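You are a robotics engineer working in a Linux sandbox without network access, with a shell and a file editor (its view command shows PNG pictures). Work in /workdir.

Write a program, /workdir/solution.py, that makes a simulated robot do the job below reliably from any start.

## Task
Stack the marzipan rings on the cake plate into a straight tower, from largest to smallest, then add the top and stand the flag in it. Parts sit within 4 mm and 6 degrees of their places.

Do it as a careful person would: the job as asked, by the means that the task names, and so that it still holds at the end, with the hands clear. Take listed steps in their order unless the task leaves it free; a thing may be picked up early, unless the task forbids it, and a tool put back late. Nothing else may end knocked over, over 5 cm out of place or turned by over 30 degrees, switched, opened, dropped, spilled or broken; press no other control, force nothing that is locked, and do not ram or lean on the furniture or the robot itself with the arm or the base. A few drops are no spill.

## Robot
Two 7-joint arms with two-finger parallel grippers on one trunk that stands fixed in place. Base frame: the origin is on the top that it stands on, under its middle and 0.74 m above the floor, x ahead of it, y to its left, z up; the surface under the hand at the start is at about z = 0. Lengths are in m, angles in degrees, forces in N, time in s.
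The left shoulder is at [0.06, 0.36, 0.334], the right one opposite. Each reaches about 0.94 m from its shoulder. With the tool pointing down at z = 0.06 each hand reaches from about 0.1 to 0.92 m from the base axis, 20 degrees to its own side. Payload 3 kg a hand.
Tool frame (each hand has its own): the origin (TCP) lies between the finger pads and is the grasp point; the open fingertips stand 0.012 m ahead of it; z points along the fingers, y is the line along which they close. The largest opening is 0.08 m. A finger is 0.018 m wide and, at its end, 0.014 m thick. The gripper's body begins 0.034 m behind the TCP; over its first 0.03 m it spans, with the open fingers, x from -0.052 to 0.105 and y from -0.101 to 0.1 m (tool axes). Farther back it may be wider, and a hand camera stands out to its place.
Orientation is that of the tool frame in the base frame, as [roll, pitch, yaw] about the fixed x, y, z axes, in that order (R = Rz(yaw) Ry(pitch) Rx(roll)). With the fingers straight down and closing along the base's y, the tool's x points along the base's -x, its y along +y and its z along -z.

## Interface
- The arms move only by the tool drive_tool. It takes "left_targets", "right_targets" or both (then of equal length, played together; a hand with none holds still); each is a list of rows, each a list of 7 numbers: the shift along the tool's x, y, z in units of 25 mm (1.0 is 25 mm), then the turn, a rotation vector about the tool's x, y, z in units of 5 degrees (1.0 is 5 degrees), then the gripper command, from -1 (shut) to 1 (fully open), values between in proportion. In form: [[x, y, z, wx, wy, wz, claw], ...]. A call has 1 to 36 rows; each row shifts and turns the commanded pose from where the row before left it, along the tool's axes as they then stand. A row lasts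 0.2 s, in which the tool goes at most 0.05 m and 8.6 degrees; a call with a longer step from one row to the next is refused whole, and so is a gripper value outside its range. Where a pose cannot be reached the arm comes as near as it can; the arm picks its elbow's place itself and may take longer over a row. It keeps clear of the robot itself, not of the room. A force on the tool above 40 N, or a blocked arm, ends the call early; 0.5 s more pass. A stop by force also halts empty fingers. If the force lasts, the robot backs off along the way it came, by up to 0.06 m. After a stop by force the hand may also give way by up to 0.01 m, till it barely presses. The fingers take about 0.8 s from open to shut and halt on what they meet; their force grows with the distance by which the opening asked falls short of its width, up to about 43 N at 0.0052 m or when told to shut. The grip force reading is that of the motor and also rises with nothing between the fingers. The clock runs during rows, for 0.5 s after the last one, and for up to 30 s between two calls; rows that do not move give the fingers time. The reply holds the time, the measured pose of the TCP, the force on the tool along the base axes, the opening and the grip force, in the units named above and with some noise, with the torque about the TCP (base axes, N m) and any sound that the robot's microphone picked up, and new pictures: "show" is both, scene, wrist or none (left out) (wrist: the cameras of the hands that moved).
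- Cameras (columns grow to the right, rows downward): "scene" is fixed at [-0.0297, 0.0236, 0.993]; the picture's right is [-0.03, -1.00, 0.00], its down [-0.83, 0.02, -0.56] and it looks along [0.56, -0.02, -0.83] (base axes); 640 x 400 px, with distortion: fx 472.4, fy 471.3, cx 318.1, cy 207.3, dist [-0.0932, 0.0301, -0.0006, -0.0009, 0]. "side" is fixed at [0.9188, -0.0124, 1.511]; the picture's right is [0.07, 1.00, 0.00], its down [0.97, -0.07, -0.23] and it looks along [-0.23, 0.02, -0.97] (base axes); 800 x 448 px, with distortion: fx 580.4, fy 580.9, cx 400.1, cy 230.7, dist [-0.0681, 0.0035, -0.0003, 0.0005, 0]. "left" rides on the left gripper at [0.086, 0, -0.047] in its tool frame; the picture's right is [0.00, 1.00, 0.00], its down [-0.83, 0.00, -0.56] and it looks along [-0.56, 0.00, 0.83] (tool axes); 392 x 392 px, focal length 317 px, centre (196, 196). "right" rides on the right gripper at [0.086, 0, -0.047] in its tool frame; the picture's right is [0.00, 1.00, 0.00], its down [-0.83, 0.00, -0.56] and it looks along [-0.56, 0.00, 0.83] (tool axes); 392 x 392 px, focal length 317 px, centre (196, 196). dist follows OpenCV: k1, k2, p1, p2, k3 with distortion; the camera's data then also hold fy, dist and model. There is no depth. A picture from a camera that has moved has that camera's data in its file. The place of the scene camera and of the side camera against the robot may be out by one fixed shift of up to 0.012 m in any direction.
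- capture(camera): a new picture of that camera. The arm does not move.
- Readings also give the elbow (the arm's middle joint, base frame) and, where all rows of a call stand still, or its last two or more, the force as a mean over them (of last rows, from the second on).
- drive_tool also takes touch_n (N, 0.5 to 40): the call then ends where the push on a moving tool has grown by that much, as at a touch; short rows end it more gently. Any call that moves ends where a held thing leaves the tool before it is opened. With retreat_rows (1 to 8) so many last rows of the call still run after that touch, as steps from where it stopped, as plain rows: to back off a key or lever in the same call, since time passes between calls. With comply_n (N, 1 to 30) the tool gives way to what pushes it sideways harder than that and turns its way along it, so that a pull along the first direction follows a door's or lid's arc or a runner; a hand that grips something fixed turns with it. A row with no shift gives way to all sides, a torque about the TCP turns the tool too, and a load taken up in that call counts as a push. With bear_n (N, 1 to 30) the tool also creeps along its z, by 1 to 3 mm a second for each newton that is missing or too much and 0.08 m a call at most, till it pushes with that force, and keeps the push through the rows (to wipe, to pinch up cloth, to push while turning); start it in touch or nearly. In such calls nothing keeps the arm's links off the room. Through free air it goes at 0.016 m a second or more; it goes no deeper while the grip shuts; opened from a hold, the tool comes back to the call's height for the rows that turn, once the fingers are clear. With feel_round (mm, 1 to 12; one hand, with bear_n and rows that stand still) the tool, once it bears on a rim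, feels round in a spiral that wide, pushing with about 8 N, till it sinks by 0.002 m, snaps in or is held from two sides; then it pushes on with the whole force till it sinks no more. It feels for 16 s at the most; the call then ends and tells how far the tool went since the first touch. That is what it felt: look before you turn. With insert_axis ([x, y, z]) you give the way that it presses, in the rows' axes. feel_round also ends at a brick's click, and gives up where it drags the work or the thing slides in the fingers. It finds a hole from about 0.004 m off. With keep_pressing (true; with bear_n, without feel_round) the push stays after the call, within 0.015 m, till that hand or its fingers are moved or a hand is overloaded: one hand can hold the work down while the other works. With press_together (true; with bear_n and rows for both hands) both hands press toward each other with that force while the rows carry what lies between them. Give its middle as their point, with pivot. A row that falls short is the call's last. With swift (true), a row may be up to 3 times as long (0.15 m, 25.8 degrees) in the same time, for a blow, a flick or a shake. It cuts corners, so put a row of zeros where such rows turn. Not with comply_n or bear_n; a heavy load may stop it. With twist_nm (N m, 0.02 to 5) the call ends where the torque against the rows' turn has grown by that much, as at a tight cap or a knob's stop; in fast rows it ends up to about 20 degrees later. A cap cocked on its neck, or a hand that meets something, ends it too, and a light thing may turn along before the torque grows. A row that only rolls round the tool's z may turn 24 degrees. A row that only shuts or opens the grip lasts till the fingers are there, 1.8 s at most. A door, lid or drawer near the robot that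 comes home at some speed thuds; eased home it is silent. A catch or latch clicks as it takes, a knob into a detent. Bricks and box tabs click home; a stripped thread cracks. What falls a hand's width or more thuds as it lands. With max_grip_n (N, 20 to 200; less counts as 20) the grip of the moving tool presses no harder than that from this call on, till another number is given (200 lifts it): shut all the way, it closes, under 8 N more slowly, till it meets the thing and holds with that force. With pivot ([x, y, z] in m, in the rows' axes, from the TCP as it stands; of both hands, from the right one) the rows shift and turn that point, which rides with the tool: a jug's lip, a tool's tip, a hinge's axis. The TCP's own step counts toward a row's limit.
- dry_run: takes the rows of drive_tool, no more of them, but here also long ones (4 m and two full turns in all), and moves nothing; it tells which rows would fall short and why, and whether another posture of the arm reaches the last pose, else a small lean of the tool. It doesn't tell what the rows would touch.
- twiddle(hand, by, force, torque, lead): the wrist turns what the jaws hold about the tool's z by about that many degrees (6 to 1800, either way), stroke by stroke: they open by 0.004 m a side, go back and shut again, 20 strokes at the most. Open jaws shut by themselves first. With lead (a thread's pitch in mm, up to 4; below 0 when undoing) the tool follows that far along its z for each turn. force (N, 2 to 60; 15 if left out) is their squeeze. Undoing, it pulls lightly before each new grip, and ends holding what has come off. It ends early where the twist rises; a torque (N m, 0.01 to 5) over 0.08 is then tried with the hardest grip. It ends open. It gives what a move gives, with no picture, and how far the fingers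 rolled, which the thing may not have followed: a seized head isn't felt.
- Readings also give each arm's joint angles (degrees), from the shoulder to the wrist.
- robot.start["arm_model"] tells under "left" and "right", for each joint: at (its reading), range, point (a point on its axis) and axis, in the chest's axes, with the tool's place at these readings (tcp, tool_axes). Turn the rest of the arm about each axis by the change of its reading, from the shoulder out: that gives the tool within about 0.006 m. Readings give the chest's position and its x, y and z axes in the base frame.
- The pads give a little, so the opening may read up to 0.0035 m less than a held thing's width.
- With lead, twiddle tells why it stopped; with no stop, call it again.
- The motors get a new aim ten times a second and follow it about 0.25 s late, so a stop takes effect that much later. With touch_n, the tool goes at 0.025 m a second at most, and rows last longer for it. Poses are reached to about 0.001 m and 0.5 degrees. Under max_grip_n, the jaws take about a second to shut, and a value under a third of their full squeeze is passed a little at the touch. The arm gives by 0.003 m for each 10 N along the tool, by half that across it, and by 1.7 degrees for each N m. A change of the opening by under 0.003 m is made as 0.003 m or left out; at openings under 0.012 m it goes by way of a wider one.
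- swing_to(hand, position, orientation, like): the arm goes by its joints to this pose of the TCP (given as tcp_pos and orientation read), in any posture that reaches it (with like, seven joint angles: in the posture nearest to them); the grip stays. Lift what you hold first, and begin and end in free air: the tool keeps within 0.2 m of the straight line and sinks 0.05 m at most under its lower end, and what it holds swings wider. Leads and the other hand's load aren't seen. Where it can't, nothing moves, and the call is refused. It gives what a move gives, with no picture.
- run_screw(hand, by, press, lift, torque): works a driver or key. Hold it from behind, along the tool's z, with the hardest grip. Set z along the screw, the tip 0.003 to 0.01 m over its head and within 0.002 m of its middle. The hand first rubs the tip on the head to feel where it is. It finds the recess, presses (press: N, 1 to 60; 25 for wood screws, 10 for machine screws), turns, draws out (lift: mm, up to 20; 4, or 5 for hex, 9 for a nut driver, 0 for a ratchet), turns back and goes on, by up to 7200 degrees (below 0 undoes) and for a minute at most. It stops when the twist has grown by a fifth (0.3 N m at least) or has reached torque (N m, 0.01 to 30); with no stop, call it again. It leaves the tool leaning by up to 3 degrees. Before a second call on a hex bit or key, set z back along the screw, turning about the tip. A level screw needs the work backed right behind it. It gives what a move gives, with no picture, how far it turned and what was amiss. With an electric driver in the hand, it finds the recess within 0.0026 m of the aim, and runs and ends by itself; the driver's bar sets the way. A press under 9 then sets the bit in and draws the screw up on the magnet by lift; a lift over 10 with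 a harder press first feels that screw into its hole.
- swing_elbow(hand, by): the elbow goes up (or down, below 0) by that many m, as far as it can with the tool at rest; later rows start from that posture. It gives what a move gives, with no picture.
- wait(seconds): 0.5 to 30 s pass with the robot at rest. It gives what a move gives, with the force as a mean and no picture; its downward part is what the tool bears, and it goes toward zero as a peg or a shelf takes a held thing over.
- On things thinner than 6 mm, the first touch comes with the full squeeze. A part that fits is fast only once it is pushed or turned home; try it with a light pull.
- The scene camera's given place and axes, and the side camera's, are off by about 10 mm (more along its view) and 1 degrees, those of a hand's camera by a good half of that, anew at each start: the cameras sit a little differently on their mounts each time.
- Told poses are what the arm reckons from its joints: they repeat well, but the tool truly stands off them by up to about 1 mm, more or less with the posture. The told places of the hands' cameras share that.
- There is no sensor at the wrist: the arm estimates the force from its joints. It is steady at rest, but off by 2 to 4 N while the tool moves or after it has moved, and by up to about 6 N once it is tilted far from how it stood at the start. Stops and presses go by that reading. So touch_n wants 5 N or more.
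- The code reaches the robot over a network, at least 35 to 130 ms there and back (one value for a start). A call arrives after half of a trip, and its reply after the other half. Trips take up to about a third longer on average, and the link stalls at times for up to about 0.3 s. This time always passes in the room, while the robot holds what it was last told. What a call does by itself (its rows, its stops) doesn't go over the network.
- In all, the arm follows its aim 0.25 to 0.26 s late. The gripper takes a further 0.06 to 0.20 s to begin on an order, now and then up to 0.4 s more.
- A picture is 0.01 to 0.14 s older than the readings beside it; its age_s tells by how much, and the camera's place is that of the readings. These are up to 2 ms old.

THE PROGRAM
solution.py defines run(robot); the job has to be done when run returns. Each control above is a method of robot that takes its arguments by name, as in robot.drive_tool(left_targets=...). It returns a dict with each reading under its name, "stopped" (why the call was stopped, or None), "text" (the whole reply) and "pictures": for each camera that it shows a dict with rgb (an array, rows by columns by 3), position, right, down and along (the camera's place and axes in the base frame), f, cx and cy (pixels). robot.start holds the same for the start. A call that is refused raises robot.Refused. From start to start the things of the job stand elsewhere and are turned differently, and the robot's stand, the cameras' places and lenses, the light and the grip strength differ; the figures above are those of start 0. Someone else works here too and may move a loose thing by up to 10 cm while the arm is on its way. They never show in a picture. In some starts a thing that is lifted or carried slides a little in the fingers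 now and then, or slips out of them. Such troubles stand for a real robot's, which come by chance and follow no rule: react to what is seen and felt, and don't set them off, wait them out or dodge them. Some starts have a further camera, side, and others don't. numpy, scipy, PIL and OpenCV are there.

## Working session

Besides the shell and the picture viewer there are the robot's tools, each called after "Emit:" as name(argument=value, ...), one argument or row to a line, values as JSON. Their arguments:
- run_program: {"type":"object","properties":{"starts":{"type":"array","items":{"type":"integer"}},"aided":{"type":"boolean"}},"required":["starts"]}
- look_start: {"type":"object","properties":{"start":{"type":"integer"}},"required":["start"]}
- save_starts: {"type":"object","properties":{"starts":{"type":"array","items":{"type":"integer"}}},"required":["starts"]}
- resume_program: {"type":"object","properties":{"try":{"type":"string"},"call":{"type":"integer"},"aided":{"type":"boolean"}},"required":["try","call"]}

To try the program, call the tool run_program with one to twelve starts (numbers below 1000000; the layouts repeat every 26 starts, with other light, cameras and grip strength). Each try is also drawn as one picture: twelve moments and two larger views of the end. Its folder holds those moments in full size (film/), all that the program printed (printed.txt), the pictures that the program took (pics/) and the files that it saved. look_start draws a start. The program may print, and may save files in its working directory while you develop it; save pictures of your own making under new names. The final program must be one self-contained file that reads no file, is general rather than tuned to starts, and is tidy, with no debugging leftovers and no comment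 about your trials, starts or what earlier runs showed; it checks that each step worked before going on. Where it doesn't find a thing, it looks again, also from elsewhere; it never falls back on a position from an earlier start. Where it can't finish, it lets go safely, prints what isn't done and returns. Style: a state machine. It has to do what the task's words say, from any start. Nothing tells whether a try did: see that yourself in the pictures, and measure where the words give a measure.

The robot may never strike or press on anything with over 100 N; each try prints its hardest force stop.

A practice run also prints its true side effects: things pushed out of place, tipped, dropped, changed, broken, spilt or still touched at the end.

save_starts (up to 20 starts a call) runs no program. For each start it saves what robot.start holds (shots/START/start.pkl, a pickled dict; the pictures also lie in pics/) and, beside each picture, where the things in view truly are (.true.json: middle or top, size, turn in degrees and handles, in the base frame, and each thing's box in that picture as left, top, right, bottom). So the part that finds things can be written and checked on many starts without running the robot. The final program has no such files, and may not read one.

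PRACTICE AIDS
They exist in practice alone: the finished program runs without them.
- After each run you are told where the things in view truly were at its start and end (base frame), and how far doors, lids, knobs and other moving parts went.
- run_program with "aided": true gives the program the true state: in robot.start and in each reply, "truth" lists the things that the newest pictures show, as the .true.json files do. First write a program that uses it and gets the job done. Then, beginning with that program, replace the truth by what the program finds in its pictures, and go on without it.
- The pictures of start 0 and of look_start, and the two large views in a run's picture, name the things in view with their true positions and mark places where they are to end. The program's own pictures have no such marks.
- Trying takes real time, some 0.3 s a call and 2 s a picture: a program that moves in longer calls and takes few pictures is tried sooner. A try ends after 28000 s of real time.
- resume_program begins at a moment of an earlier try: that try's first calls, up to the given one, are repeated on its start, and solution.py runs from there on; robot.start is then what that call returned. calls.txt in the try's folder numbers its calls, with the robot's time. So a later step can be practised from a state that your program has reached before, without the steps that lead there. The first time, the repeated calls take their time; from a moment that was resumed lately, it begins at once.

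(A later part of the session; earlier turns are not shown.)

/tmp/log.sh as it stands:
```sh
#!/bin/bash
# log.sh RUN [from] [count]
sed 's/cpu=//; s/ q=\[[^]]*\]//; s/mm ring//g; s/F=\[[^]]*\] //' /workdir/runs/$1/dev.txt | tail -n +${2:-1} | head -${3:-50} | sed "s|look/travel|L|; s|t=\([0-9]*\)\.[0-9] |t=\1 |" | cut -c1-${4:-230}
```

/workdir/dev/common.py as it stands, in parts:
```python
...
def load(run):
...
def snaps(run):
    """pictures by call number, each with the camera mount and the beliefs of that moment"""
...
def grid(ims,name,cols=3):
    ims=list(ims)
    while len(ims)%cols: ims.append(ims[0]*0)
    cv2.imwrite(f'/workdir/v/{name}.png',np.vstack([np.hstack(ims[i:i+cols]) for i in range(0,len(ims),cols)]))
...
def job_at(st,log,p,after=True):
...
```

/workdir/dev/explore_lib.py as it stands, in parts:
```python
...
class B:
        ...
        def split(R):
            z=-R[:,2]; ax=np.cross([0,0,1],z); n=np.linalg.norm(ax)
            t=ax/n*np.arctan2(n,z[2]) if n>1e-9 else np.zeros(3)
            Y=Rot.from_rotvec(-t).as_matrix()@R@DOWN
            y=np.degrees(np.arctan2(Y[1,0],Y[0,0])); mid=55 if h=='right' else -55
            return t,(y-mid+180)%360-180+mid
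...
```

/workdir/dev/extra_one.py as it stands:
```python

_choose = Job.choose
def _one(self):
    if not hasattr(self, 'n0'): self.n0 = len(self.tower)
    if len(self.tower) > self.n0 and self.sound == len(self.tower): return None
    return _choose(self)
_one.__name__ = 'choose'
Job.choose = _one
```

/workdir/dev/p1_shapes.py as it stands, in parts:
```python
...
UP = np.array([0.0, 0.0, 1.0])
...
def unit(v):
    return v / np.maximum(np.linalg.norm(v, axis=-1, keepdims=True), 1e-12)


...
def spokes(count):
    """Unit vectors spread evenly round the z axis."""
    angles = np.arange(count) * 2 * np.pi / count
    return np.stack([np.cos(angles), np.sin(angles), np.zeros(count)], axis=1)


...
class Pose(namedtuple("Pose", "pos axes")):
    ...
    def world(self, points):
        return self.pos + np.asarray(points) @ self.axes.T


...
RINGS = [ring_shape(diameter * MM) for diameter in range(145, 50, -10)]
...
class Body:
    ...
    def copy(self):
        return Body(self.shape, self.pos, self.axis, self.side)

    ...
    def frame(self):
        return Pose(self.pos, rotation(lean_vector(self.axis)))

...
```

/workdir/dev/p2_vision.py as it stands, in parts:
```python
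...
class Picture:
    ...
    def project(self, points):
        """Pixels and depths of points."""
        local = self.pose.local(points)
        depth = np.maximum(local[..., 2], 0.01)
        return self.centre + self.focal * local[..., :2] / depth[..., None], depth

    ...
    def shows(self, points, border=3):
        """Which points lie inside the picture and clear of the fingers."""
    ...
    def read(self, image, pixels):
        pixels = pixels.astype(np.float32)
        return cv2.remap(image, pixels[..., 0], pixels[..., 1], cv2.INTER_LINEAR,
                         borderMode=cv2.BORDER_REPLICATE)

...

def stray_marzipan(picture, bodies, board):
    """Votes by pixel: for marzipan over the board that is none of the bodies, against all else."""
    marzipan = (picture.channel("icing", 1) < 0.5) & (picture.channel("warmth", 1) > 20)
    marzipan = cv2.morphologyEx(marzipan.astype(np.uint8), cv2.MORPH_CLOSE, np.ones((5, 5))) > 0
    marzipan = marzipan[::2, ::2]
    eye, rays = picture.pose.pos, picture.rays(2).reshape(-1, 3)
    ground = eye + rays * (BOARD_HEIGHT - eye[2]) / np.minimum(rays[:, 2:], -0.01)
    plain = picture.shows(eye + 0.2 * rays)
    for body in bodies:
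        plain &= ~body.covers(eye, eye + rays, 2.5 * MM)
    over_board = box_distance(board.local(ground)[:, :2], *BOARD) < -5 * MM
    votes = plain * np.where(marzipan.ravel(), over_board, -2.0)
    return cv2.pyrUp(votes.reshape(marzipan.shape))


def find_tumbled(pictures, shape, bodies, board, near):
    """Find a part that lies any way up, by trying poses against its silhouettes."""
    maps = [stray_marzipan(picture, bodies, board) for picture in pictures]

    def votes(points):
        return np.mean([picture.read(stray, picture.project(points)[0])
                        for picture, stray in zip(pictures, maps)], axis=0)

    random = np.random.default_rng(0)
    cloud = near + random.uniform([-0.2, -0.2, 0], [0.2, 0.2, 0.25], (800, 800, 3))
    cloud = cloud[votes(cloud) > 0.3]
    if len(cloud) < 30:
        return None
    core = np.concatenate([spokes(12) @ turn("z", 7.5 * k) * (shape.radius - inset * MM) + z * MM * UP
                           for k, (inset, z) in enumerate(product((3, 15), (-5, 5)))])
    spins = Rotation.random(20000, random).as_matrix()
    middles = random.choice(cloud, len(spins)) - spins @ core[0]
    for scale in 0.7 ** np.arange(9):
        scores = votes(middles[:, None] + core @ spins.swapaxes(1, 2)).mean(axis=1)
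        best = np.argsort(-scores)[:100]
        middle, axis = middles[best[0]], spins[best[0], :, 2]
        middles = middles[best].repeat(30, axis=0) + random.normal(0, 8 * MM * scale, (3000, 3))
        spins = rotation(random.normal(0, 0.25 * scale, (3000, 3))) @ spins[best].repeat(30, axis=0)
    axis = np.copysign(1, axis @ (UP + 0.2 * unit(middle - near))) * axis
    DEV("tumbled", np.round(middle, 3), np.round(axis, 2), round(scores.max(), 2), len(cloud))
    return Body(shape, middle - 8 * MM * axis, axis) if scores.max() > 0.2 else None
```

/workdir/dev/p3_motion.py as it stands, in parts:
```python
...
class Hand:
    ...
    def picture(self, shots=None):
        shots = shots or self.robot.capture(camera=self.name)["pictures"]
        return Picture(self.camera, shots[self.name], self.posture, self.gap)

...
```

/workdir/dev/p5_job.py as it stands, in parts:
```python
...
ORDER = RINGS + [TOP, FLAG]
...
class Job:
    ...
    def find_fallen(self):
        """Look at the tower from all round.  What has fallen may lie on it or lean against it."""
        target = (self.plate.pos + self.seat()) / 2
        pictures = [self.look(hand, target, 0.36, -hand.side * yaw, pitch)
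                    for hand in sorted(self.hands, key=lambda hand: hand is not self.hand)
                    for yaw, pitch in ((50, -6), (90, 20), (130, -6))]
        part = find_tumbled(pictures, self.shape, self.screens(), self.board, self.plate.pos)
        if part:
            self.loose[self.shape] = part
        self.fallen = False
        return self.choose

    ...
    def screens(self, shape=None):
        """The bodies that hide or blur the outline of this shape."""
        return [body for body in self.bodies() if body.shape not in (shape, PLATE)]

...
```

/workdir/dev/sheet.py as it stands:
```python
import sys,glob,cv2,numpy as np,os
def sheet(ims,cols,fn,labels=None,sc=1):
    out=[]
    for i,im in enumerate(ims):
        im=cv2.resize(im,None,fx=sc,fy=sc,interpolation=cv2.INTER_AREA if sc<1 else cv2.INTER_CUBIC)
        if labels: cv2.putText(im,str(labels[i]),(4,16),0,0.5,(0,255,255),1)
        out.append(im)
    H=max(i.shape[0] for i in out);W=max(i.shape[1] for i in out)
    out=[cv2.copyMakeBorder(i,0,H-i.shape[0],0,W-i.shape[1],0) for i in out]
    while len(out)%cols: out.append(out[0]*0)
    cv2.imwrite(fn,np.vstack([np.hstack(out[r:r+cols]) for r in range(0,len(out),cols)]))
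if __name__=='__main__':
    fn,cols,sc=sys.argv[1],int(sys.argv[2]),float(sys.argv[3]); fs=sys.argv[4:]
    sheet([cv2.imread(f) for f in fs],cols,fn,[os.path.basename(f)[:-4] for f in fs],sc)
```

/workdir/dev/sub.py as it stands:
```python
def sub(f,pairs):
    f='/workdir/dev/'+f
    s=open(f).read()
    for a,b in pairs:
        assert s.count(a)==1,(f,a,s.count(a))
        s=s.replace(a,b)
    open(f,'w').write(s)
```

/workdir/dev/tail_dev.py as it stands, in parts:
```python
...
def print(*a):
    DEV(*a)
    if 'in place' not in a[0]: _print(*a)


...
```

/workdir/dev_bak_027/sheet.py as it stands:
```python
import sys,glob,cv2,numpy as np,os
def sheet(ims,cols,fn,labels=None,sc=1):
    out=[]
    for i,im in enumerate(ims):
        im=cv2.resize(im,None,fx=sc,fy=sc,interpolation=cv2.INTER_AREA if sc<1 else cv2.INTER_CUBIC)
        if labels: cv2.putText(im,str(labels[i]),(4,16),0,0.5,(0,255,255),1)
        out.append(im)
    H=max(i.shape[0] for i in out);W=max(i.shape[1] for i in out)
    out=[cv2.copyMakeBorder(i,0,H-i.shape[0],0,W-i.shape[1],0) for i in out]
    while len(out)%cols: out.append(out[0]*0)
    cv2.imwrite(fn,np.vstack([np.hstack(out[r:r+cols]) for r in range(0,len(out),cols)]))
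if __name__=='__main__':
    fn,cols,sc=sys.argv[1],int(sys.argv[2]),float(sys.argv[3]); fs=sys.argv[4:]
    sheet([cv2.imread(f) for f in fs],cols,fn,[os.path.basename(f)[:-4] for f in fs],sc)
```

Emit:
run_program(
  starts=[83,84,85,86,87,88],
  aided=true,
)

```text
start 83: the program ran to its end; ended at 479 s after 171 calls; force stops 0; side effects: none; picture: runs/032_start83/film.png
truly, at the start (base frame, m): blue-rimmed cake plate middle [0.47, -0.041, 0.02], turned 89.0 degrees; marzipan ring middle [0.378, -0.42, 0.02], turned -97.0 degrees; marzipan ring middle [0.427, 0.144, 0.02], turned 89.0 degrees; marzipan ring middle [0.609, -0.409, 0.02], turned -106.0 degrees; marzipan ring middle [0.334, 0.316, 0.017], turned -124.0 degrees; marzipan ring middle [0.412, -0.22, 0.02], turned 89.0 degrees; marzipan ring middle [0.637, 0.372, 0.02], turned -30.0 degrees; marzipan ring middle [0.567, -0.248, 0.02], turned 89.0 degrees; marzipan ring middle [0.554, 0.195, 0.02], turned -1.0 degrees; marzipan ring middle [0.676, -0.178, 0.02], turned -133.0 degrees; marzipan ring middle [0.695, 0.186, 0.017], turned 158.0 degrees; marzipan top middle [0.532, -0.169, 0.024], turned 175.0 degrees; cake flag middle [0.64, 0.028, 0.064], turned 89.0 degrees; cake board middle [0.515, -0.042, 0.013], turned 89.0 degrees
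truly, at the end (base frame, m): blue-rimmed cake plate middle [0.47, -0.041, 0.02], turned 89.0 degrees; marzipan ring middle [0.47, -0.041, 0.031], turned -97.0 degrees; marzipan ring middle [0.47, -0.04, 0.048], turned 98.0 degrees; marzipan ring middle [0.47, -0.041, 0.065], turned -110.0 degrees; marzipan ring middle [0.469, -0.04, 0.082], turned -125.0 degrees; marzipan ring middle [0.47, -0.041, 0.099], turned 89.0 degrees; marzipan ring middle [0.471, -0.041, 0.116], turned -30.0 degrees; marzipan ring middle [0.526, -0.171, 0.02], turned -32.0 degrees; marzipan ring middle [0.554, 0.195, 0.02], turned -1.0 degrees; marzipan ring middle [0.676, -0.178, 0.02], turned -133.0 degrees; marzipan ring middle [0.695, 0.186, 0.017], turned 158.0 degrees; marzipan top middle [0.53, -0.172, 0.024], turned 176.0 degrees; cake flag middle [0.64, 0.028, 0.064], turned 89.0 degrees
truly, parts that move: settle lid turns from 0 (shut) to 97 (open) degrees: -0 at the start, -0 to -0 on the way, -0 at the end
TEST DROP 135 mm ring [0.445 0.064 0.084] from seat 0.107
135 mm ring: it slipped out of the fingers
TEST DROP 125 mm ring [ 0.502 -0.129  0.103] from seat 0.094
125 mm ring: it slipped out of the fingers
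TEST DROP 85 mm ring [ 0.498 -0.1    0.167] from seat 0.066
85 mm ring: it slipped out of the fingers
85 mm ring: there is no room to take it
85 mm ring: there is no room to take it
85 mm ring: there is no room to take it
85 mm ring: there is no room to take it
85 mm ring: there is no room to take it
85 mm ring: there is no room to take it
85 mm ring: there is no room to take it
85 mm ring: there is no room to take it
85 mm ring: there is no room to take it
Not done: 85 mm ring, 75 mm ring, 65 mm ring, 55 mm ring, top, flag

start 84: the program ran to its end; ended at 573 s after 222 calls; force stops 0; side effects: none; picture: runs/032_start84/film.png
truly, at the start (base frame, m): blue-rimmed cake plate middle [0.479, -0.029, 0.02], turned 90.0 degrees; marzipan ring middle [0.413, -0.377, 0.02], turned 31.0 degrees; marzipan ring middle [0.432, 0.169, 0.02], turned -85.0 degrees; marzipan ring middle [0.642, -0.399, 0.02], turned 170.0 degrees; marzipan ring middle [0.368, 0.354, 0.02], turned 138.0 degrees; marzipan ring middle [0.424, -0.209, 0.02], turned 90.0 degrees; marzipan ring middle [0.606, 0.402, 0.019], turned 112.0 degrees; marzipan ring middle [0.579, -0.234, 0.02], turned 90.0 degrees; marzipan ring middle [0.668, 0.231, 0.02], turned -177.0 degrees; marzipan ring middle [0.69, -0.211, 0.02], turned -153.0 degrees; marzipan ring middle [0.633, 0.106, 0.02], turned 90.0 degrees; marzipan top middle [0.633, -0.04, 0.024], turned -30.0 degrees; cake flag middle [0.649, 0.042, 0.064], turned 90.0 degrees; cake board middle [0.524, -0.029, 0.013], turned 90.0 degrees
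truly, at the end (base frame, m): blue-rimmed cake plate middle [0.479, -0.029, 0.02], turned 90.0 degrees; marzipan ring middle [0.479, -0.029, 0.031], turned 31.0 degrees; marzipan ring middle [0.478, -0.03, 0.048], turned -110.0 degrees; marzipan ring middle [0.478, -0.03, 0.065], turned 169.0 degrees; marzipan ring middle [0.478, -0.03, 0.082], turned 139.0 degrees; marzipan ring middle [0.479, -0.03, 0.099], turned 89.0 degrees; marzipan ring middle [0.477, -0.028, 0.116], turned 112.0 degrees; marzipan ring middle [0.478, -0.028, 0.133], turned 157.0 degrees; marzipan ring middle [0.478, -0.03, 0.15], turned -178.0 degrees; marzipan ring middle [0.69, -0.211, 0.02], turned -153.0 degrees; marzipan ring middle [0.633, 0.106, 0.02], turned 90.0 degrees; marzipan top middle [0.633, -0.04, 0.024], turned -30.0 degrees; cake flag middle [0.649, 0.042, 0.064], turned 90.0 degrees; cake board middle [0.524, -0.029, 0.013], turned 90.0 degrees; ring cake leaflet middle [0.21, -0.017, 0.133], turned 92.0 degrees
truly, parts that move: settle lid turns from 0 (shut) to 97 (open) degrees: -0 at the start, -0 to -0 on the way, -0 at the end
TEST DROP 135 mm ring [ 0.472 -0.002  0.093] from seat 0.027
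135 mm ring: it slipped out of the fingers
135 mm ring: 2.3 mm and 0.2 degrees off
105 mm ring: the two views of it disagree
TEST DROP 95 mm ring [0.505 0.063 0.144] from seat 0.096
95 mm ring: it slipped out of the fingers
105 mm ring: has moved, 4.7 mm off
TEST DROP 85 mm ring [ 0.516 -0.105  0.175] from seat 0.085
85 mm ring: it slipped out of the fingers
TEST DROP 75 mm ring [ 0.497 -0.003  0.191] from seat 0.032
75 mm ring: it slipped out of the fingers

start 85: the program ran to its end; ended at 636 s after 187 calls; force stops 0; side effects: none; picture: runs/032_start85/film.png
truly, at the start (base frame, m): blue-rimmed cake plate middle [0.47, 0.037, 0.02], turned 90.0 degrees; marzipan ring middle [0.454, -0.348, 0.02], turned -129.0 degrees; marzipan ring middle [0.425, 0.222, 0.02], turned 90.0 degrees; marzipan ring middle [0.656, -0.376, 0.018], turned -25.0 degrees; marzipan ring middle [0.4, 0.446, 0.02], turned 143.0 degrees; marzipan ring middle [0.418, -0.151, 0.02], turned -169.0 degrees; marzipan ring middle [0.579, 0.472, 0.018], turned -65.0 degrees; marzipan ring middle [0.571, -0.168, 0.02], turned 90.0 degrees; marzipan ring middle [0.652, 0.303, 0.02], turned -99.0 degrees; marzipan ring middle [0.641, -0.088, 0.02], turned 90.0 degrees; marzipan ring middle [0.625, 0.172, 0.02], turned 90.0 degrees; marzipan top middle [0.683, -0.164, 0.024], turned -176.0 degrees; cake flag middle [0.64, 0.109, 0.064], turned 90.0 degrees; cake board middle [0.515, 0.037, 0.013], turned 90.0 degrees; ring cake leaflet middle [0.203, 0.004, 0.133], turned 96.0 degrees
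truly, at the end (base frame, m): blue-rimmed cake plate middle [0.47, 0.037, 0.02], turned 90.0 degrees; marzipan ring middle [0.471, 0.038, 0.031], turned -129.0 degrees; marzipan ring middle [0.47, 0.038, 0.048], turned 105.0 degrees; marzipan ring middle [0.471, 0.037, 0.065], turned -25.0 degrees; marzipan ring middle [0.469, 0.037, 0.082], turned 143.0 degrees; marzipan ring middle [0.47, 0.036, 0.099], turned -167.0 degrees; marzipan ring middle [0.487, 0.123, 0.054], turned -51.0 degrees; marzipan ring middle [0.571, -0.168, 0.02], turned 90.0 degrees; marzipan ring middle [0.652, 0.303, 0.02], turned -99.0 degrees; marzipan ring middle [0.641, -0.088, 0.02], turned 90.0 degrees; marzipan ring middle [0.625, 0.172, 0.02], turned 90.0 degrees; marzipan top middle [0.683, -0.164, 0.024], turned -176.0 degrees; cake flag middle [0.64, 0.109, 0.064], turned 90.0 degrees
TEST DROP 95 mm ring [0.491 0.121 0.144] from seat 0.087
95 mm ring: it slipped out of the fingers
95 mm ring: the 95 mm ring is no longer where it was
95 mm ring: the 95 mm ring is no longer where it was
95 mm ring: the 95 mm ring is no longer where it was
95 mm ring: the 95 mm ring is no longer where it was
95 mm ring: the 95 mm ring is no longer where it was
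95 mm ring: the two views of it disagree
95 mm ring: the 95 mm ring is no longer where it was
95 mm ring: the 95 mm ring is no longer where it was
95 mm ring: the 95 mm ring is no longer where it was
Not done: 95 mm ring, 85 mm ring, 75 mm ring, 65 mm ring, 55 mm ring, top, flag

start 86: the program ran to its end; ended at 523 s after 197 calls; force stops 0; side effects: none; picture: runs/032_start86/film.png
truly, at the start (base frame, m): blue-rimmed cake plate middle [0.471, -0.012, 0.02], turned 11.0 degrees; marzipan ring middle [0.382, -0.407, 0.017], turned 88.0 degrees; marzipan ring middle [0.459, 0.213, 0.02], turned 5.0 degrees; marzipan ring middle [0.638, -0.421, 0.02], turned -135.0 degrees; marzipan ring middle [0.445, 0.381, 0.02], turned -60.0 degrees; marzipan ring middle [0.43, -0.187, 0.02], turned 91.0 degrees; marzipan ring middle [0.642, 0.339, 0.02], turned -21.0 degrees; marzipan ring middle [0.585, -0.209, 0.02], turned 91.0 degrees; marzipan ring middle [0.598, 0.226, 0.02], turned 91.0 degrees; marzipan ring middle [0.695, -0.135, 0.02], turned -174.0 degrees; marzipan ring middle [0.594, 0.145, 0.02], turned -175.0 degrees; marzipan top middle [0.665, -0.054, 0.024], turned 144.0 degrees; cake flag middle [0.651, 0.068, 0.064], turned 91.0 degrees; cake board middle [0.527, -0.005, 0.013], turned 91.0 degrees; ring cake leaflet middle [0.186, -0.028, 0.133], turned 92.0 degrees
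truly, at the end (base frame, m): blue-rimmed cake plate middle [0.471, -0.012, 0.02], turned 11.0 degrees; marzipan ring middle [0.472, -0.012, 0.031], turned 87.0 degrees; marzipan ring middle [0.471, -0.012, 0.048], turned -12.0 degrees; marzipan ring middle [0.471, -0.012, 0.065], turned -120.0 degrees; marzipan ring middle [0.471, -0.011, 0.082], turned -61.0 degrees; marzipan ring middle [0.471, -0.012, 0.099], turned 89.0 degrees; marzipan ring middle [0.47, -0.011, 0.116], turned -21.0 degrees; marzipan ring middle [0.471, -0.013, 0.133], turned 81.0 degrees; marzipan ring middle [0.471, -0.012, 0.15], turned 88.0 degrees; marzipan ring middle [0.695, -0.135, 0.02], turned -174.0 degrees; marzipan ring middle [0.594, 0.145, 0.02], turned -175.0 degrees; marzipan top middle [0.665, -0.054, 0.024], turned 144.0 degrees; cake flag middle [0.651, 0.068, 0.064], turned 91.0 degrees; cake board middle [0.527, -0.005, 0.013], turned 91.0 degrees; ring cake leaflet middle [0.186, -0.028, 0.133], turned 92.0 degrees
truly, parts that move: gift tray left inner wall turns from 90 (shut) to 0 (open) degrees: -0 at the start, -0 to -0 on the way, -0 at the end
TEST DROP 125 mm ring [ 0.498 -0.076  0.106] from seat 0.07
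125 mm ring: it slipped out of the fingers
TEST DROP 115 mm ring [0.466 0.093 0.122] from seat 0.106
115 mm ring: it slipped out of the fingers
TEST DROP 105 mm ring [ 0.443 -0.13   0.139] from seat 0.122
105 mm ring: it slipped out of the fingers
85 mm ring: it slipped out of the fingers

start 87: the program ran to its end; ended at 451 s after 175 calls; force stops 0; side effects: none; picture: runs/032_start87/film.png
truly, at the start (base frame, m): blue-rimmed cake plate middle [0.467, -0.003, 0.02], turned 90.0 degrees; marzipan ring middle [0.363, -0.366, 0.02], turned -32.0 degrees; marzipan ring middle [0.421, 0.182, 0.02], turned 90.0 degrees; marzipan ring middle [0.631, -0.408, 0.02], turned 59.0 degrees; marzipan ring middle [0.373, 0.382, 0.02], turned 44.0 degrees; marzipan ring middle [0.407, -0.173, 0.02], turned -176.0 degrees; marzipan ring middle [0.621, 0.405, 0.02], turned -53.0 degrees; marzipan ring middle [0.569, -0.207, 0.02], turned 90.0 degrees; marzipan ring middle [0.579, 0.25, 0.02], turned -142.0 degrees; marzipan ring middle [0.638, -0.127, 0.02], turned 90.0 degrees; marzipan ring middle [0.678, 0.217, 0.02], turned -1.0 degrees; marzipan top middle [0.675, -0.031, 0.024], turned -122.0 degrees; cake flag middle [0.637, 0.07, 0.064], turned 90.0 degrees; cake board middle [0.512, -0.003, 0.013], turned 90.0 degrees
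truly, at the end (base frame, m): blue-rimmed cake plate middle [0.467, -0.003, 0.02], turned 90.0 degrees; marzipan ring middle [0.466, -0.004, 0.031], turned -33.0 degrees; marzipan ring middle [0.467, -0.003, 0.048], turned 82.0 degrees; marzipan ring middle [0.467, -0.003, 0.065], turned 59.0 degrees; marzipan ring middle [0.467, -0.002, 0.082], turned 30.0 degrees; marzipan ring middle [0.467, -0.003, 0.099], turned -176.0 degrees; marzipan ring middle [0.467, -0.002, 0.116], turned -57.0 degrees; marzipan ring middle [0.467, -0.004, 0.133], turned 92.0 degrees; marzipan ring middle [0.467, -0.003, 0.15], turned -142.0 degrees; marzipan ring middle [0.638, -0.127, 0.02], turned 90.0 degrees; marzipan ring middle [0.678, 0.217, 0.02], turned -1.0 degrees; marzipan top middle [0.675, -0.031, 0.024], turned -122.0 degrees; cake flag middle [0.637, 0.07, 0.064], turned 90.0 degrees; cake board middle [0.512, -0.003, 0.013], turned 90.0 degrees; ring cake leaflet middle [0.175, 0.033, 0.133], turned 94.0 degrees
truly, parts that move: settle lid turns from 0 (shut) to 97 (open) degrees: -0 at the start, -0 to -0 on the way, -0 at the end
TEST DROP 135 mm ring [0.456 0.035 0.091] from seat 0.039
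135 mm ring: it slipped out of the fingers
TEST DROP 95 mm ring [0.489 0.056 0.156] from seat 0.063
95 mm ring: it slipped out of the fingers
95 mm ring: 3.5 mm and 0.1 degrees off

start 88: the program ran to its end; ended at 403 s after 154 calls; force stops 0; side effects: none; picture: runs/032_start88/film.png
truly, at the start (base frame, m): blue-rimmed cake plate middle [0.465, -0.069, 0.02], turned 90.0 degrees; marzipan ring middle [0.367, -0.463, 0.018], turned -138.0 degrees; marzipan ring middle [0.42, 0.115, 0.02], turned 90.0 degrees; marzipan ring middle [0.622, -0.431, 0.02], turned -64.0 degrees; marzipan ring middle [0.366, 0.284, 0.02], turned 43.0 degrees; marzipan ring middle [0.41, -0.25, 0.02], turned 90.0 degrees; marzipan ring middle [0.6, 0.329, 0.02], turned -13.0 degrees; marzipan ring middle [0.565, -0.274, 0.02], turned 90.0 degrees; marzipan ring middle [0.585, 0.161, 0.02], turned 90.0 degrees; marzipan ring middle [0.675, -0.198, 0.02], turned -64.0 degrees; marzipan ring middle [0.62, 0.066, 0.02], turned 90.0 degrees; marzipan top middle [0.696, 0.003, 0.019], turned 147.0 degrees; cake flag middle [0.635, 0.002, 0.064], turned 90.0 degrees; cake board middle [0.51, -0.069, 0.013], turned 90.0 degrees; ring cake leaflet middle [0.193, -0.048, 0.133], turned 94.0 degrees
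truly, at the end (base frame, m): blue-rimmed cake plate middle [0.465, -0.069, 0.02], turned 90.0 degrees; marzipan ring middle [0.465, -0.07, 0.031], turned -138.0 degrees; marzipan ring middle [0.465, -0.069, 0.048], turned 75.0 degrees; marzipan ring middle [0.465, -0.07, 0.065], turned -65.0 degrees; marzipan ring middle [0.466, -0.069, 0.082], turned 29.0 degrees; marzipan ring middle [0.465, -0.07, 0.099], turned 90.0 degrees; marzipan ring middle [0.465, -0.069, 0.116], turned -13.0 degrees; marzipan ring middle [0.465, -0.07, 0.133], turned 91.0 degrees; marzipan ring middle [0.465, -0.069, 0.15], turned 92.0 degrees; marzipan ring middle [0.675, -0.198, 0.02], turned -64.0 degrees; marzipan ring middle [0.62, 0.066, 0.02], turned 90.0 degrees; marzipan top middle [0.696, 0.003, 0.019], turned 147.0 degrees; cake flag middle [0.635, 0.002, 0.064], turned 90.0 degrees; cake board middle [0.51, -0.069, 0.013], turned 90.0 degrees; ring cake leaflet middle [0.193, -0.048, 0.133], turned 94.0 degrees
TEST DROP 135 mm ring [0.439 0.024 0.086] from seat 0.097
135 mm ring: it slipped out of the fingers
135 mm ring: it slipped out of the fingers
```

```bash
cd /workdir; n=$(grep -n "TEST DROP" runs/032_start85/dev.txt | head -1 | cut -d: -f1); /tmp/log.sh 032_start85 $n 42 200; grep -h tumbled runs/032_*/dev.txt
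```

```text
TEST DROP 95  [0.491 0.121 0.144] from seat 0.087
   [86] t=217 0.0 carry 95  l 3 p=[0.4675, 0.0921, 0.1603] o=[-178.3, 1.7, 141.0] gap=0.025 0.0  held true [  7.4  39.4 105. ] tilt 55 est [ 0.  38.   6.5]
95 : it slipped out of the fingers
   [87] t=219 0.0 recover 95  l 6 p=[0.4669, 0.0935, 0.2002] o=[-178.3, 1.7, 141.0] gap=0.025 0.2 
   [88] t=221 0.1 find_fallen/L 95  l 7 p=[0.3781, 0.1456, 0.2951] o=[179.9, 6.0, 130.2] gap=0.0798 0.1 
   [89] t=224 0.1 find_fallen/L 95  l 12 p=[0.4704, 0.061, 0.333] o=[179.8, -19.9, 89.9] gap=0.0798 0.0 
   [90] t=227 0.1 find_fallen/L 95  l 12 p=[0.5611, 0.145, 0.2941] o=[-179.8, 6.2, 50.2] gap=0.0798 0.0 
   [91] t=232 0.1 find_fallen/look/use/travel 95  l 22 p=[0.6605, 0.4603, 0.3335] o=[-179.8, -0.2, -180.0] gap=0.0798 0.1 
   [92] t=235 0.1 find_fallen/L 95  r 14 p=[0.3784, -0.0712, 0.2964] o=[-180.0, 5.8, -129.8] gap=0.08 0.0 
   [93] t=238 0.1 find_fallen/L 95  r 12 p=[0.4699, 0.0127, 0.3348] o=[-179.9, -19.9, -90.1] gap=0.08 0.2 
   [94] t=242 0.1 find_fallen/L 95  r 12 p=[0.5601, -0.0728, 0.2966] o=[179.6, 5.8, -50.3] gap=0.08 0.0 
tumbled [0.47  0.039 0.035] [0.48 0.88 0.06] 0.36 6040
   [95] t=249 3.0 survey/L 95  r 17 p=[0.3757, -0.0575, 0.2183] o=[-179.8, 18.0, -134.7] gap=0.08 0.0 
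   [96] t=252 0.1 survey/L 95  r 14 p=[0.5038, -0.0915, 0.2196] o=[-179.9, 18.1, -74.7] gap=0.08 0.1 
   [97] t=255 0.1 survey/L 95  r 14 p=[0.5986, 0.0007, 0.2186] o=[179.9, 18.0, -15.4] gap=0.08 0.1 
survey 145  [0.8 1.7] 0.77 0.79
survey 135  [0.3 1. ] 0.72 0.14
survey 125  [0.4 0.3] 0.75 0.16
survey 115  [-0.9 -0.1] 0.44 0.19
survey 105  [-0.5 -0.3] 0.75 1.49
   [98] t=263 1.3 inspect/look/use/travel 95  r 28 p=[0.6611, -0.4599, 0.3322] o=[179.9, -0.2, -179.9] gap=0.08 0.0 
   [99] t=268 0.1 inspect/L 95  l 21 p=[0.5021, 0.0945, 0.155] o=[179.9, 12.0, 60.0] gap=0.0798 0.1 
95 : the 95  is no longer where it was
   [100] t=270 0.2 recover 95  l 5 p=[0.5063, 0.1013, 0.1938] o=[179.9, 12.0, 60.0] gap=0.0798 0.2 
   [101] t=274 0.1 search/lookouts/L 95  l 19 p=[0.4112, 0.0529, 0.2733] o=[179.7, -10.2, 160.0] gap=0.0798 0.1 
   [102] t=276 0.3 search/lookouts/L 95  l 7 p=[0.4476, 0.037, 0.2631] o=[-179.9, -10.3, -179.9] gap=0.0798 0.1 
   [103] t=279 0.4 search/lookouts/L 95  l 8 p=[0.5256, 0.0008, 0.4513] o=[-179.7, -21.9, 179.9] gap=0.0798 0.1 
   [104] t=284 2.3 search/lookouts/L 95  l 9 p=[0.5267, 0.2505, 0.4517] o=[179.8, -21.9, -179.9] gap=0.0798 0.0 
   [105] t=288 1.4 search/lookouts/look/use/travel 95  l 10 p=[0.6594, 0.4599, 0.3322] o=[-179.8, -0.3, 179.9] gap=0.0798 0.0 
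   [106] t=290 0.1 search/lookouts/L 95  r 10 p=[0.5284, -0.25, 0.4519] o=[-179.8, -22.0, 179.8] gap=0.08 0.0 
   [107] t=297 2.6 search/lookouts/L 95  r 19 p=[0.7284, -0.3749, 0.2923] o=[179.8, -34.0, -99.6] gap=0.08 0.0 
   [108] t=302 0.1 search/lookouts/L 95  r 20 p=[0.4444, -0.4193, 0.292] o=[-179.8, -33.9, -179.9] gap=0.08 0.1 
   [109] t=305 0.2 search/lookouts/L 95  r 11 p=[0.4954, -0.0998, 0.2919] o=[-179.9, -33.9, 179.8] gap=0.08 0.0 
   [110] t=311 0.4 search/lookouts/L 95  r 27 p=[0.6972, -0.0619, 0.2916] o=[179.9, -34.0, -60.1] gap=0.08 0.2 
   [111] t=317 0.4 search/lookouts/look/use/travel 95  r 24 p=[0.6619, -0.46, 0.3341] o=[-179.6, 0.1, -179.9] gap=0.08 0.1 
   [112] t=322 0.0 search/lookouts/L 95  l 19 p=[0.7284, 0.3792, 0.2926] o=[179.8, -34.0, 100.4] gap=0.0798 0.0 
   [113] t=326 0.1 search/lookouts/L 95  l 20 p=[0.4415, 0.4208, 0.2918] o=[-180.0, -34.0, 180.0] gap=0.0798 0.0 
   [114] t=330 0.4 search/lookouts/L 95  l 11 p=[0.4922, 0.1002, 0.2918] o=[-179.9, -34.3, 179.9] gap=0.0798 0.2 
   [115] t=336 0.3 search/lookouts/L 95  l 27 p=[0.6995, 0.0629, 0.2916] o=[179.9, -34.1, 60.0] gap=0.0798 0.1 
   [116] t=341 0.3 search/lookouts/L 95  l 22 p=[0.41, 0.0518, 0.2742] o=[-179.9, -10.4, 160.0] gap=0.0798 0.1 
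   [117] t=348 4.9 search/lookouts/L 95  l 7 p=[0.4488, 0.0368, 0.2628] o=[-179.9, -9.8, -179.8] gap=0.0798 0.1 
   [118] t=352 1.6 search/lookouts/L 95  l 8 p=[0.5259, -0.0001, 0.4508] o=[180.0, -22.1, -179.9] gap=0.0798 0.0 
tumbled [0.443 0.067 0.035] [-0.05  0.26  0.97] 0.78 2943
tumbled [ 0.512 -0.164  0.03 ] [ 0.11 -0.24  0.96] 0.79 3865
tumbled [ 0.527 -0.169  0.024] [0.04 0.   1.  ] 0.8 5025
tumbled [ 0.472 -0.002  0.045] [0.03 0.03 1.  ] 0.58 3000
tumbled [0.506 0.081 0.033] [0.1  0.36 0.93] 0.77 7662
tumbled [ 0.521 -0.104  0.047] [ 0.41 -0.75  0.52] 0.58 3933
tumbled [ 0.497 -0.001  0.148] [0.03 0.09 1.  ] 0.36 2182
tumbled [0.47  0.039 0.035] [0.48 0.88 0.06] 0.36 6040
tumbled [ 0.497 -0.08   0.05 ] [ 0.22 -0.49  0.84] 0.66 3348
tumbled [0.465 0.105 0.04 ] [-0.01  0.46  0.89] 0.86 5701
tumbled [ 0.442 -0.134  0.028] [-0.06 -0.24  0.97] 0.81 10672
tumbled [ 0.596 -0.182  0.018] [ 0.01 -0.05  1.  ] 0.71 3968
tumbled [0.454 0.036 0.045] [-0.01  0.    1.  ] 0.72 3018
tumbled [0.516 0.114 0.034] [0.09 0.24 0.97] 0.91 8153
tumbled [0.438 0.026 0.036] [-0.07  0.26  0.96] 0.81 2990
tumbled [0.444 0.026 0.035] [-0.04  0.26  0.96] 0.8 2966
```

```bash
cd /workdir; cat > /tmp/tum.py <<'EOF'
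exec(open('/workdir/dev/common.py').read())
def DEV(*a): print(*a)
run=sys.argv[1]; ns=list(map(int,sys.argv[2].split(',')))
P=snaps(run); st,log=pickle.load(open(f'/workdir/runs/{run}/log.pkl','rb'))
pics=[P[n] for n in ns]
job=job_at(st,log,pics[-1],after=False); sh=job.shape
b=find_tumbled(pics,sh,job.screens(),job.board,job.plate.pos)
ims=[]
for p in pics:
    m=stray_marzipan(p,job.screens(),job.board)
    im=p.rgb[...,::-1].copy(); im[m>0.3]=im[m>.3]*.5+[0,127,0]; im[m<-1]*=.6
    im=im.astype('u1').copy()
    if b:
        for u in p.project(b.frame.world(spokes(40)*(sh.radius-.009)+UP*.008))[0]: cv2.circle(im,tuple(int(a) for a in u),2,(255,0,255),-1)
    ims.append(im)
grid(ims,'tum')
EOF
python3 /tmp/tum.py 032_start85 88,89,90,92,93,94
```

```text
tumbled [0.47 0.04 0.04] [0.48 0.88 0.06] 0.36 6040
```

View /workdir/v/tum.png

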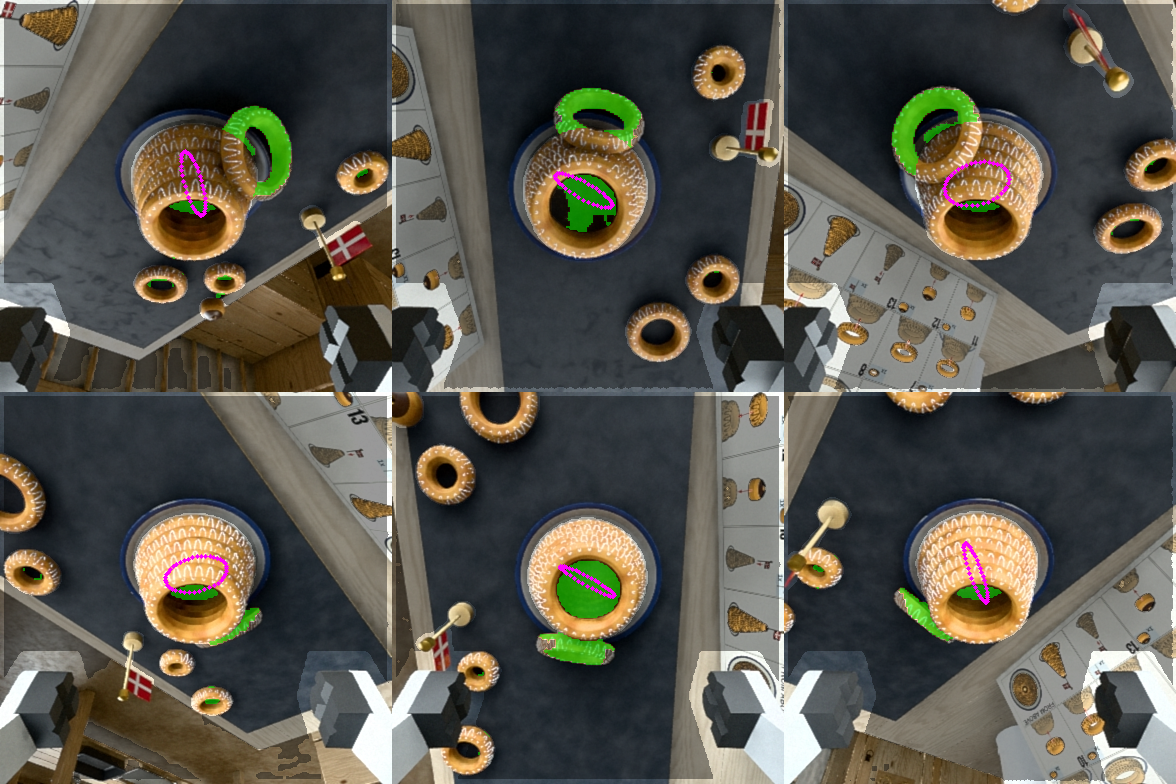

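```bash
cd /workdir/dev; cat > _e.py <<'EOF'
from sub import sub
sub('p2_vision.py',[('''def stray_marzipan(picture, bodies, board):
    """Votes by pixel: for marzipan over the board that is none of the bodies, against all else."""
''','''def stray_marzipan(picture, bodies, board, plate):
    """Votes by pixel: for marzipan over the board that is none of the bodies, against all else.

    The middle of the plate has no vote, as it reflects the rings.
    """
'''),
("""    plain = picture.shows(eye + 0.2 * rays)
""","""    plain = picture.shows(eye + 0.2 * rays)
    plain &= np.linalg.norm(ground - plate.pos, axis=1) > RINGS[0].radius
"""),
("def find_tumbled(pictures, shape, bodies, board, near):","def find_tumbled(pictures, shape, bodies, board, plate):"),
("[stray_marzipan(picture, bodies, board) for","[stray_marzipan(picture, bodies, board, plate) for"),
("cloud = near + random","cloud = plate.pos + random"),
("unit(middle - near)","unit(middle - plate.pos)")])
sub('p5_job.py',[("self.board, self.plate.pos)\n        if part:","self.board, self.plate)\n        if part:")])
EOF
python3 _e.py; sed -i 's/job.board,job.plate.pos)/job.board,job.plate)/; s/stray_marzipan(p,job.screens(),job.board)/stray_marzipan(p,job.screens(),job.board,job.plate)/' /tmp/tum.py; python3 /tmp/tum.py 032_start85 88,89,90,92,93,94
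cat > /tmp/tumall.py <<'EOF'
exec(open('/workdir/dev/common.py').read())
import glob
out=[]
def DEV(*a): out.append(a)
for d in sorted(sum((glob.glob(f'/workdir/runs/{r}*') for r in sys.argv[1:]),[])):
    run=os.path.basename(d)
    P=snaps(run); st,log=pickle.load(open(f'/workdir/runs/{run}/log.pkl','rb'))
    ns=[n for n in P if 'find_fallen' in P[n].tag]
    for k in range(0,len(ns),6):
        pics=[P[n] for n in ns[k:k+6]]
        job=job_at(st,log,pics[-1],after=False); sh=[s for s in ORDER if pics[0].tag.endswith(' '+s.name)][0]
        job.loose.pop(sh,None)
        out.clear(); b=find_tumbled(pics,sh,job.screens(),job.board,job.plate)
        T=[o for p in pics for o in p.truth or [] if o['name']=='marzipan ring' and abs(o['size'][0]-2*sh.radius)<.002]
        if b and T: print(run,ns[k],sh.name,'err',np.round((b.middle-T[0]['centre'])*1000),'tilt',round(b.tilt),T[0]['tilt'],'score',out[0][3])
        else: print(run,ns[k],sh.name,b,T[:1],out)
EOF
python3 /tmp/tumall.py 030 031 032
```

```text
tumbled [0.49 0.12 0.05] [0.16 0.81 0.56] 0.45 1429
030_start74 116 75 mm ring err [0. 1. 4.] tilt 20 161 score 0.78
031_start73 61 115 mm ring err [-0. -1. -1.] tilt 49 47 score 0.35
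032_start83 36 135 mm ring err [-1.  1. -1.] tilt 14 14 score 0.74
032_start83 69 125 mm ring err [ 0.  0. -2.] tilt 15 13 score 0.79
032_start83 142 85 mm ring err [1. 2. 5.] tilt 2 180 score 0.8
032_start84 36 135 mm ring err [ 1. -0. -2.] tilt 3 0 score 0.34
032_start84 122 95 mm ring err [-1.  0.  0.] tilt 22 18 score 0.76
032_start84 167 85 mm ring err [-1.  1. -4.] tilt 59 56 score 0.57
032_start84 201 75 mm ring err [ 1.  3. -1.] tilt 5 0 score 0.31
032_start85 88 95 mm ring err [-1.  0. -1.] tilt 56 55 score 0.45
032_start86 50 125 mm ring err [ 0.  1. -0.] tilt 35 32 score 0.57
032_start86 83 115 mm ring err [-1.  0. -3.] tilt 27 24 score 0.86
032_start86 116 105 mm ring err [-1.  1. -1.] tilt 14 12 score 0.8
032_start86 162 85 mm ring err [ 0.  1. -1.] tilt 3 0 score 0.71
032_start87 36 135 mm ring err [-1.  1. -3.] tilt 3 0 score 0.47
032_start87 108 95 mm ring err [0. 2. 5.] tilt 14 166 score 0.9
032_start88 36 135 mm ring err [-1.  1. -2.] tilt 16 15 score 0.74
032_start88 54 135 mm ring err [-1.  2. -1.] tilt 16 15 score 0.74
```

```bash
cd /workdir/dev; python3 resume.py 032_start85 87 extra_one.py
```

```text
recover 95 mm ring -> find_fallen/look/travel 95 mm ring
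```

Emit:
resume_program(
  try="032_start85",
  call=87,
  aided=true,
)

```text
start 85: the program ran to its end; ended at 291 s after 23 calls; force stops 0; side effects: none; picture: runs/033_start85/film.png
truly, at the start (base frame, m): blue-rimmed cake plate middle [0.47, 0.037, 0.02], turned 90.0 degrees; marzipan ring middle [0.454, -0.348, 0.02], turned -129.0 degrees; marzipan ring middle [0.425, 0.222, 0.02], turned 90.0 degrees; marzipan ring middle [0.656, -0.376, 0.018], turned -25.0 degrees; marzipan ring middle [0.4, 0.446, 0.02], turned 143.0 degrees; marzipan ring middle [0.418, -0.151, 0.02], turned -169.0 degrees; marzipan ring middle [0.579, 0.472, 0.018], turned -65.0 degrees; marzipan ring middle [0.571, -0.168, 0.02], turned 90.0 degrees; marzipan ring middle [0.652, 0.303, 0.02], turned -99.0 degrees; marzipan ring middle [0.641, -0.088, 0.02], turned 90.0 degrees; marzipan ring middle [0.625, 0.172, 0.02], turned 90.0 degrees; marzipan top middle [0.683, -0.164, 0.024], turned -176.0 degrees; cake flag middle [0.64, 0.109, 0.064], turned 90.0 degrees; cake board middle [0.515, 0.037, 0.013], turned 90.0 degrees; ring cake leaflet middle [0.203, 0.004, 0.133], turned 96.0 degrees
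truly, at the end (base frame, m): blue-rimmed cake plate middle [0.47, 0.037, 0.02], turned 90.0 degrees; marzipan ring middle [0.471, 0.038, 0.031], turned -129.0 degrees; marzipan ring middle [0.47, 0.038, 0.048], turned 105.0 degrees; marzipan ring middle [0.471, 0.037, 0.065], turned -25.0 degrees; marzipan ring middle [0.469, 0.037, 0.082], turned 143.0 degrees; marzipan ring middle [0.47, 0.036, 0.099], turned -167.0 degrees; marzipan ring middle [0.47, 0.038, 0.116], turned -65.0 degrees; marzipan ring middle [0.571, -0.168, 0.02], turned 90.0 degrees; marzipan ring middle [0.652, 0.303, 0.02], turned -99.0 degrees; marzipan ring middle [0.641, -0.088, 0.02], turned 90.0 degrees; marzipan ring middle [0.625, 0.172, 0.02], turned 90.0 degrees; marzipan top middle [0.683, -0.164, 0.024], turned -176.0 degrees; cake flag middle [0.64, 0.109, 0.064], turned 90.0 degrees; cake board middle [0.515, 0.037, 0.013], turned 90.0 degrees; ring cake leaflet middle [0.203, 0.004, 0.133], turned 96.0 degrees
```

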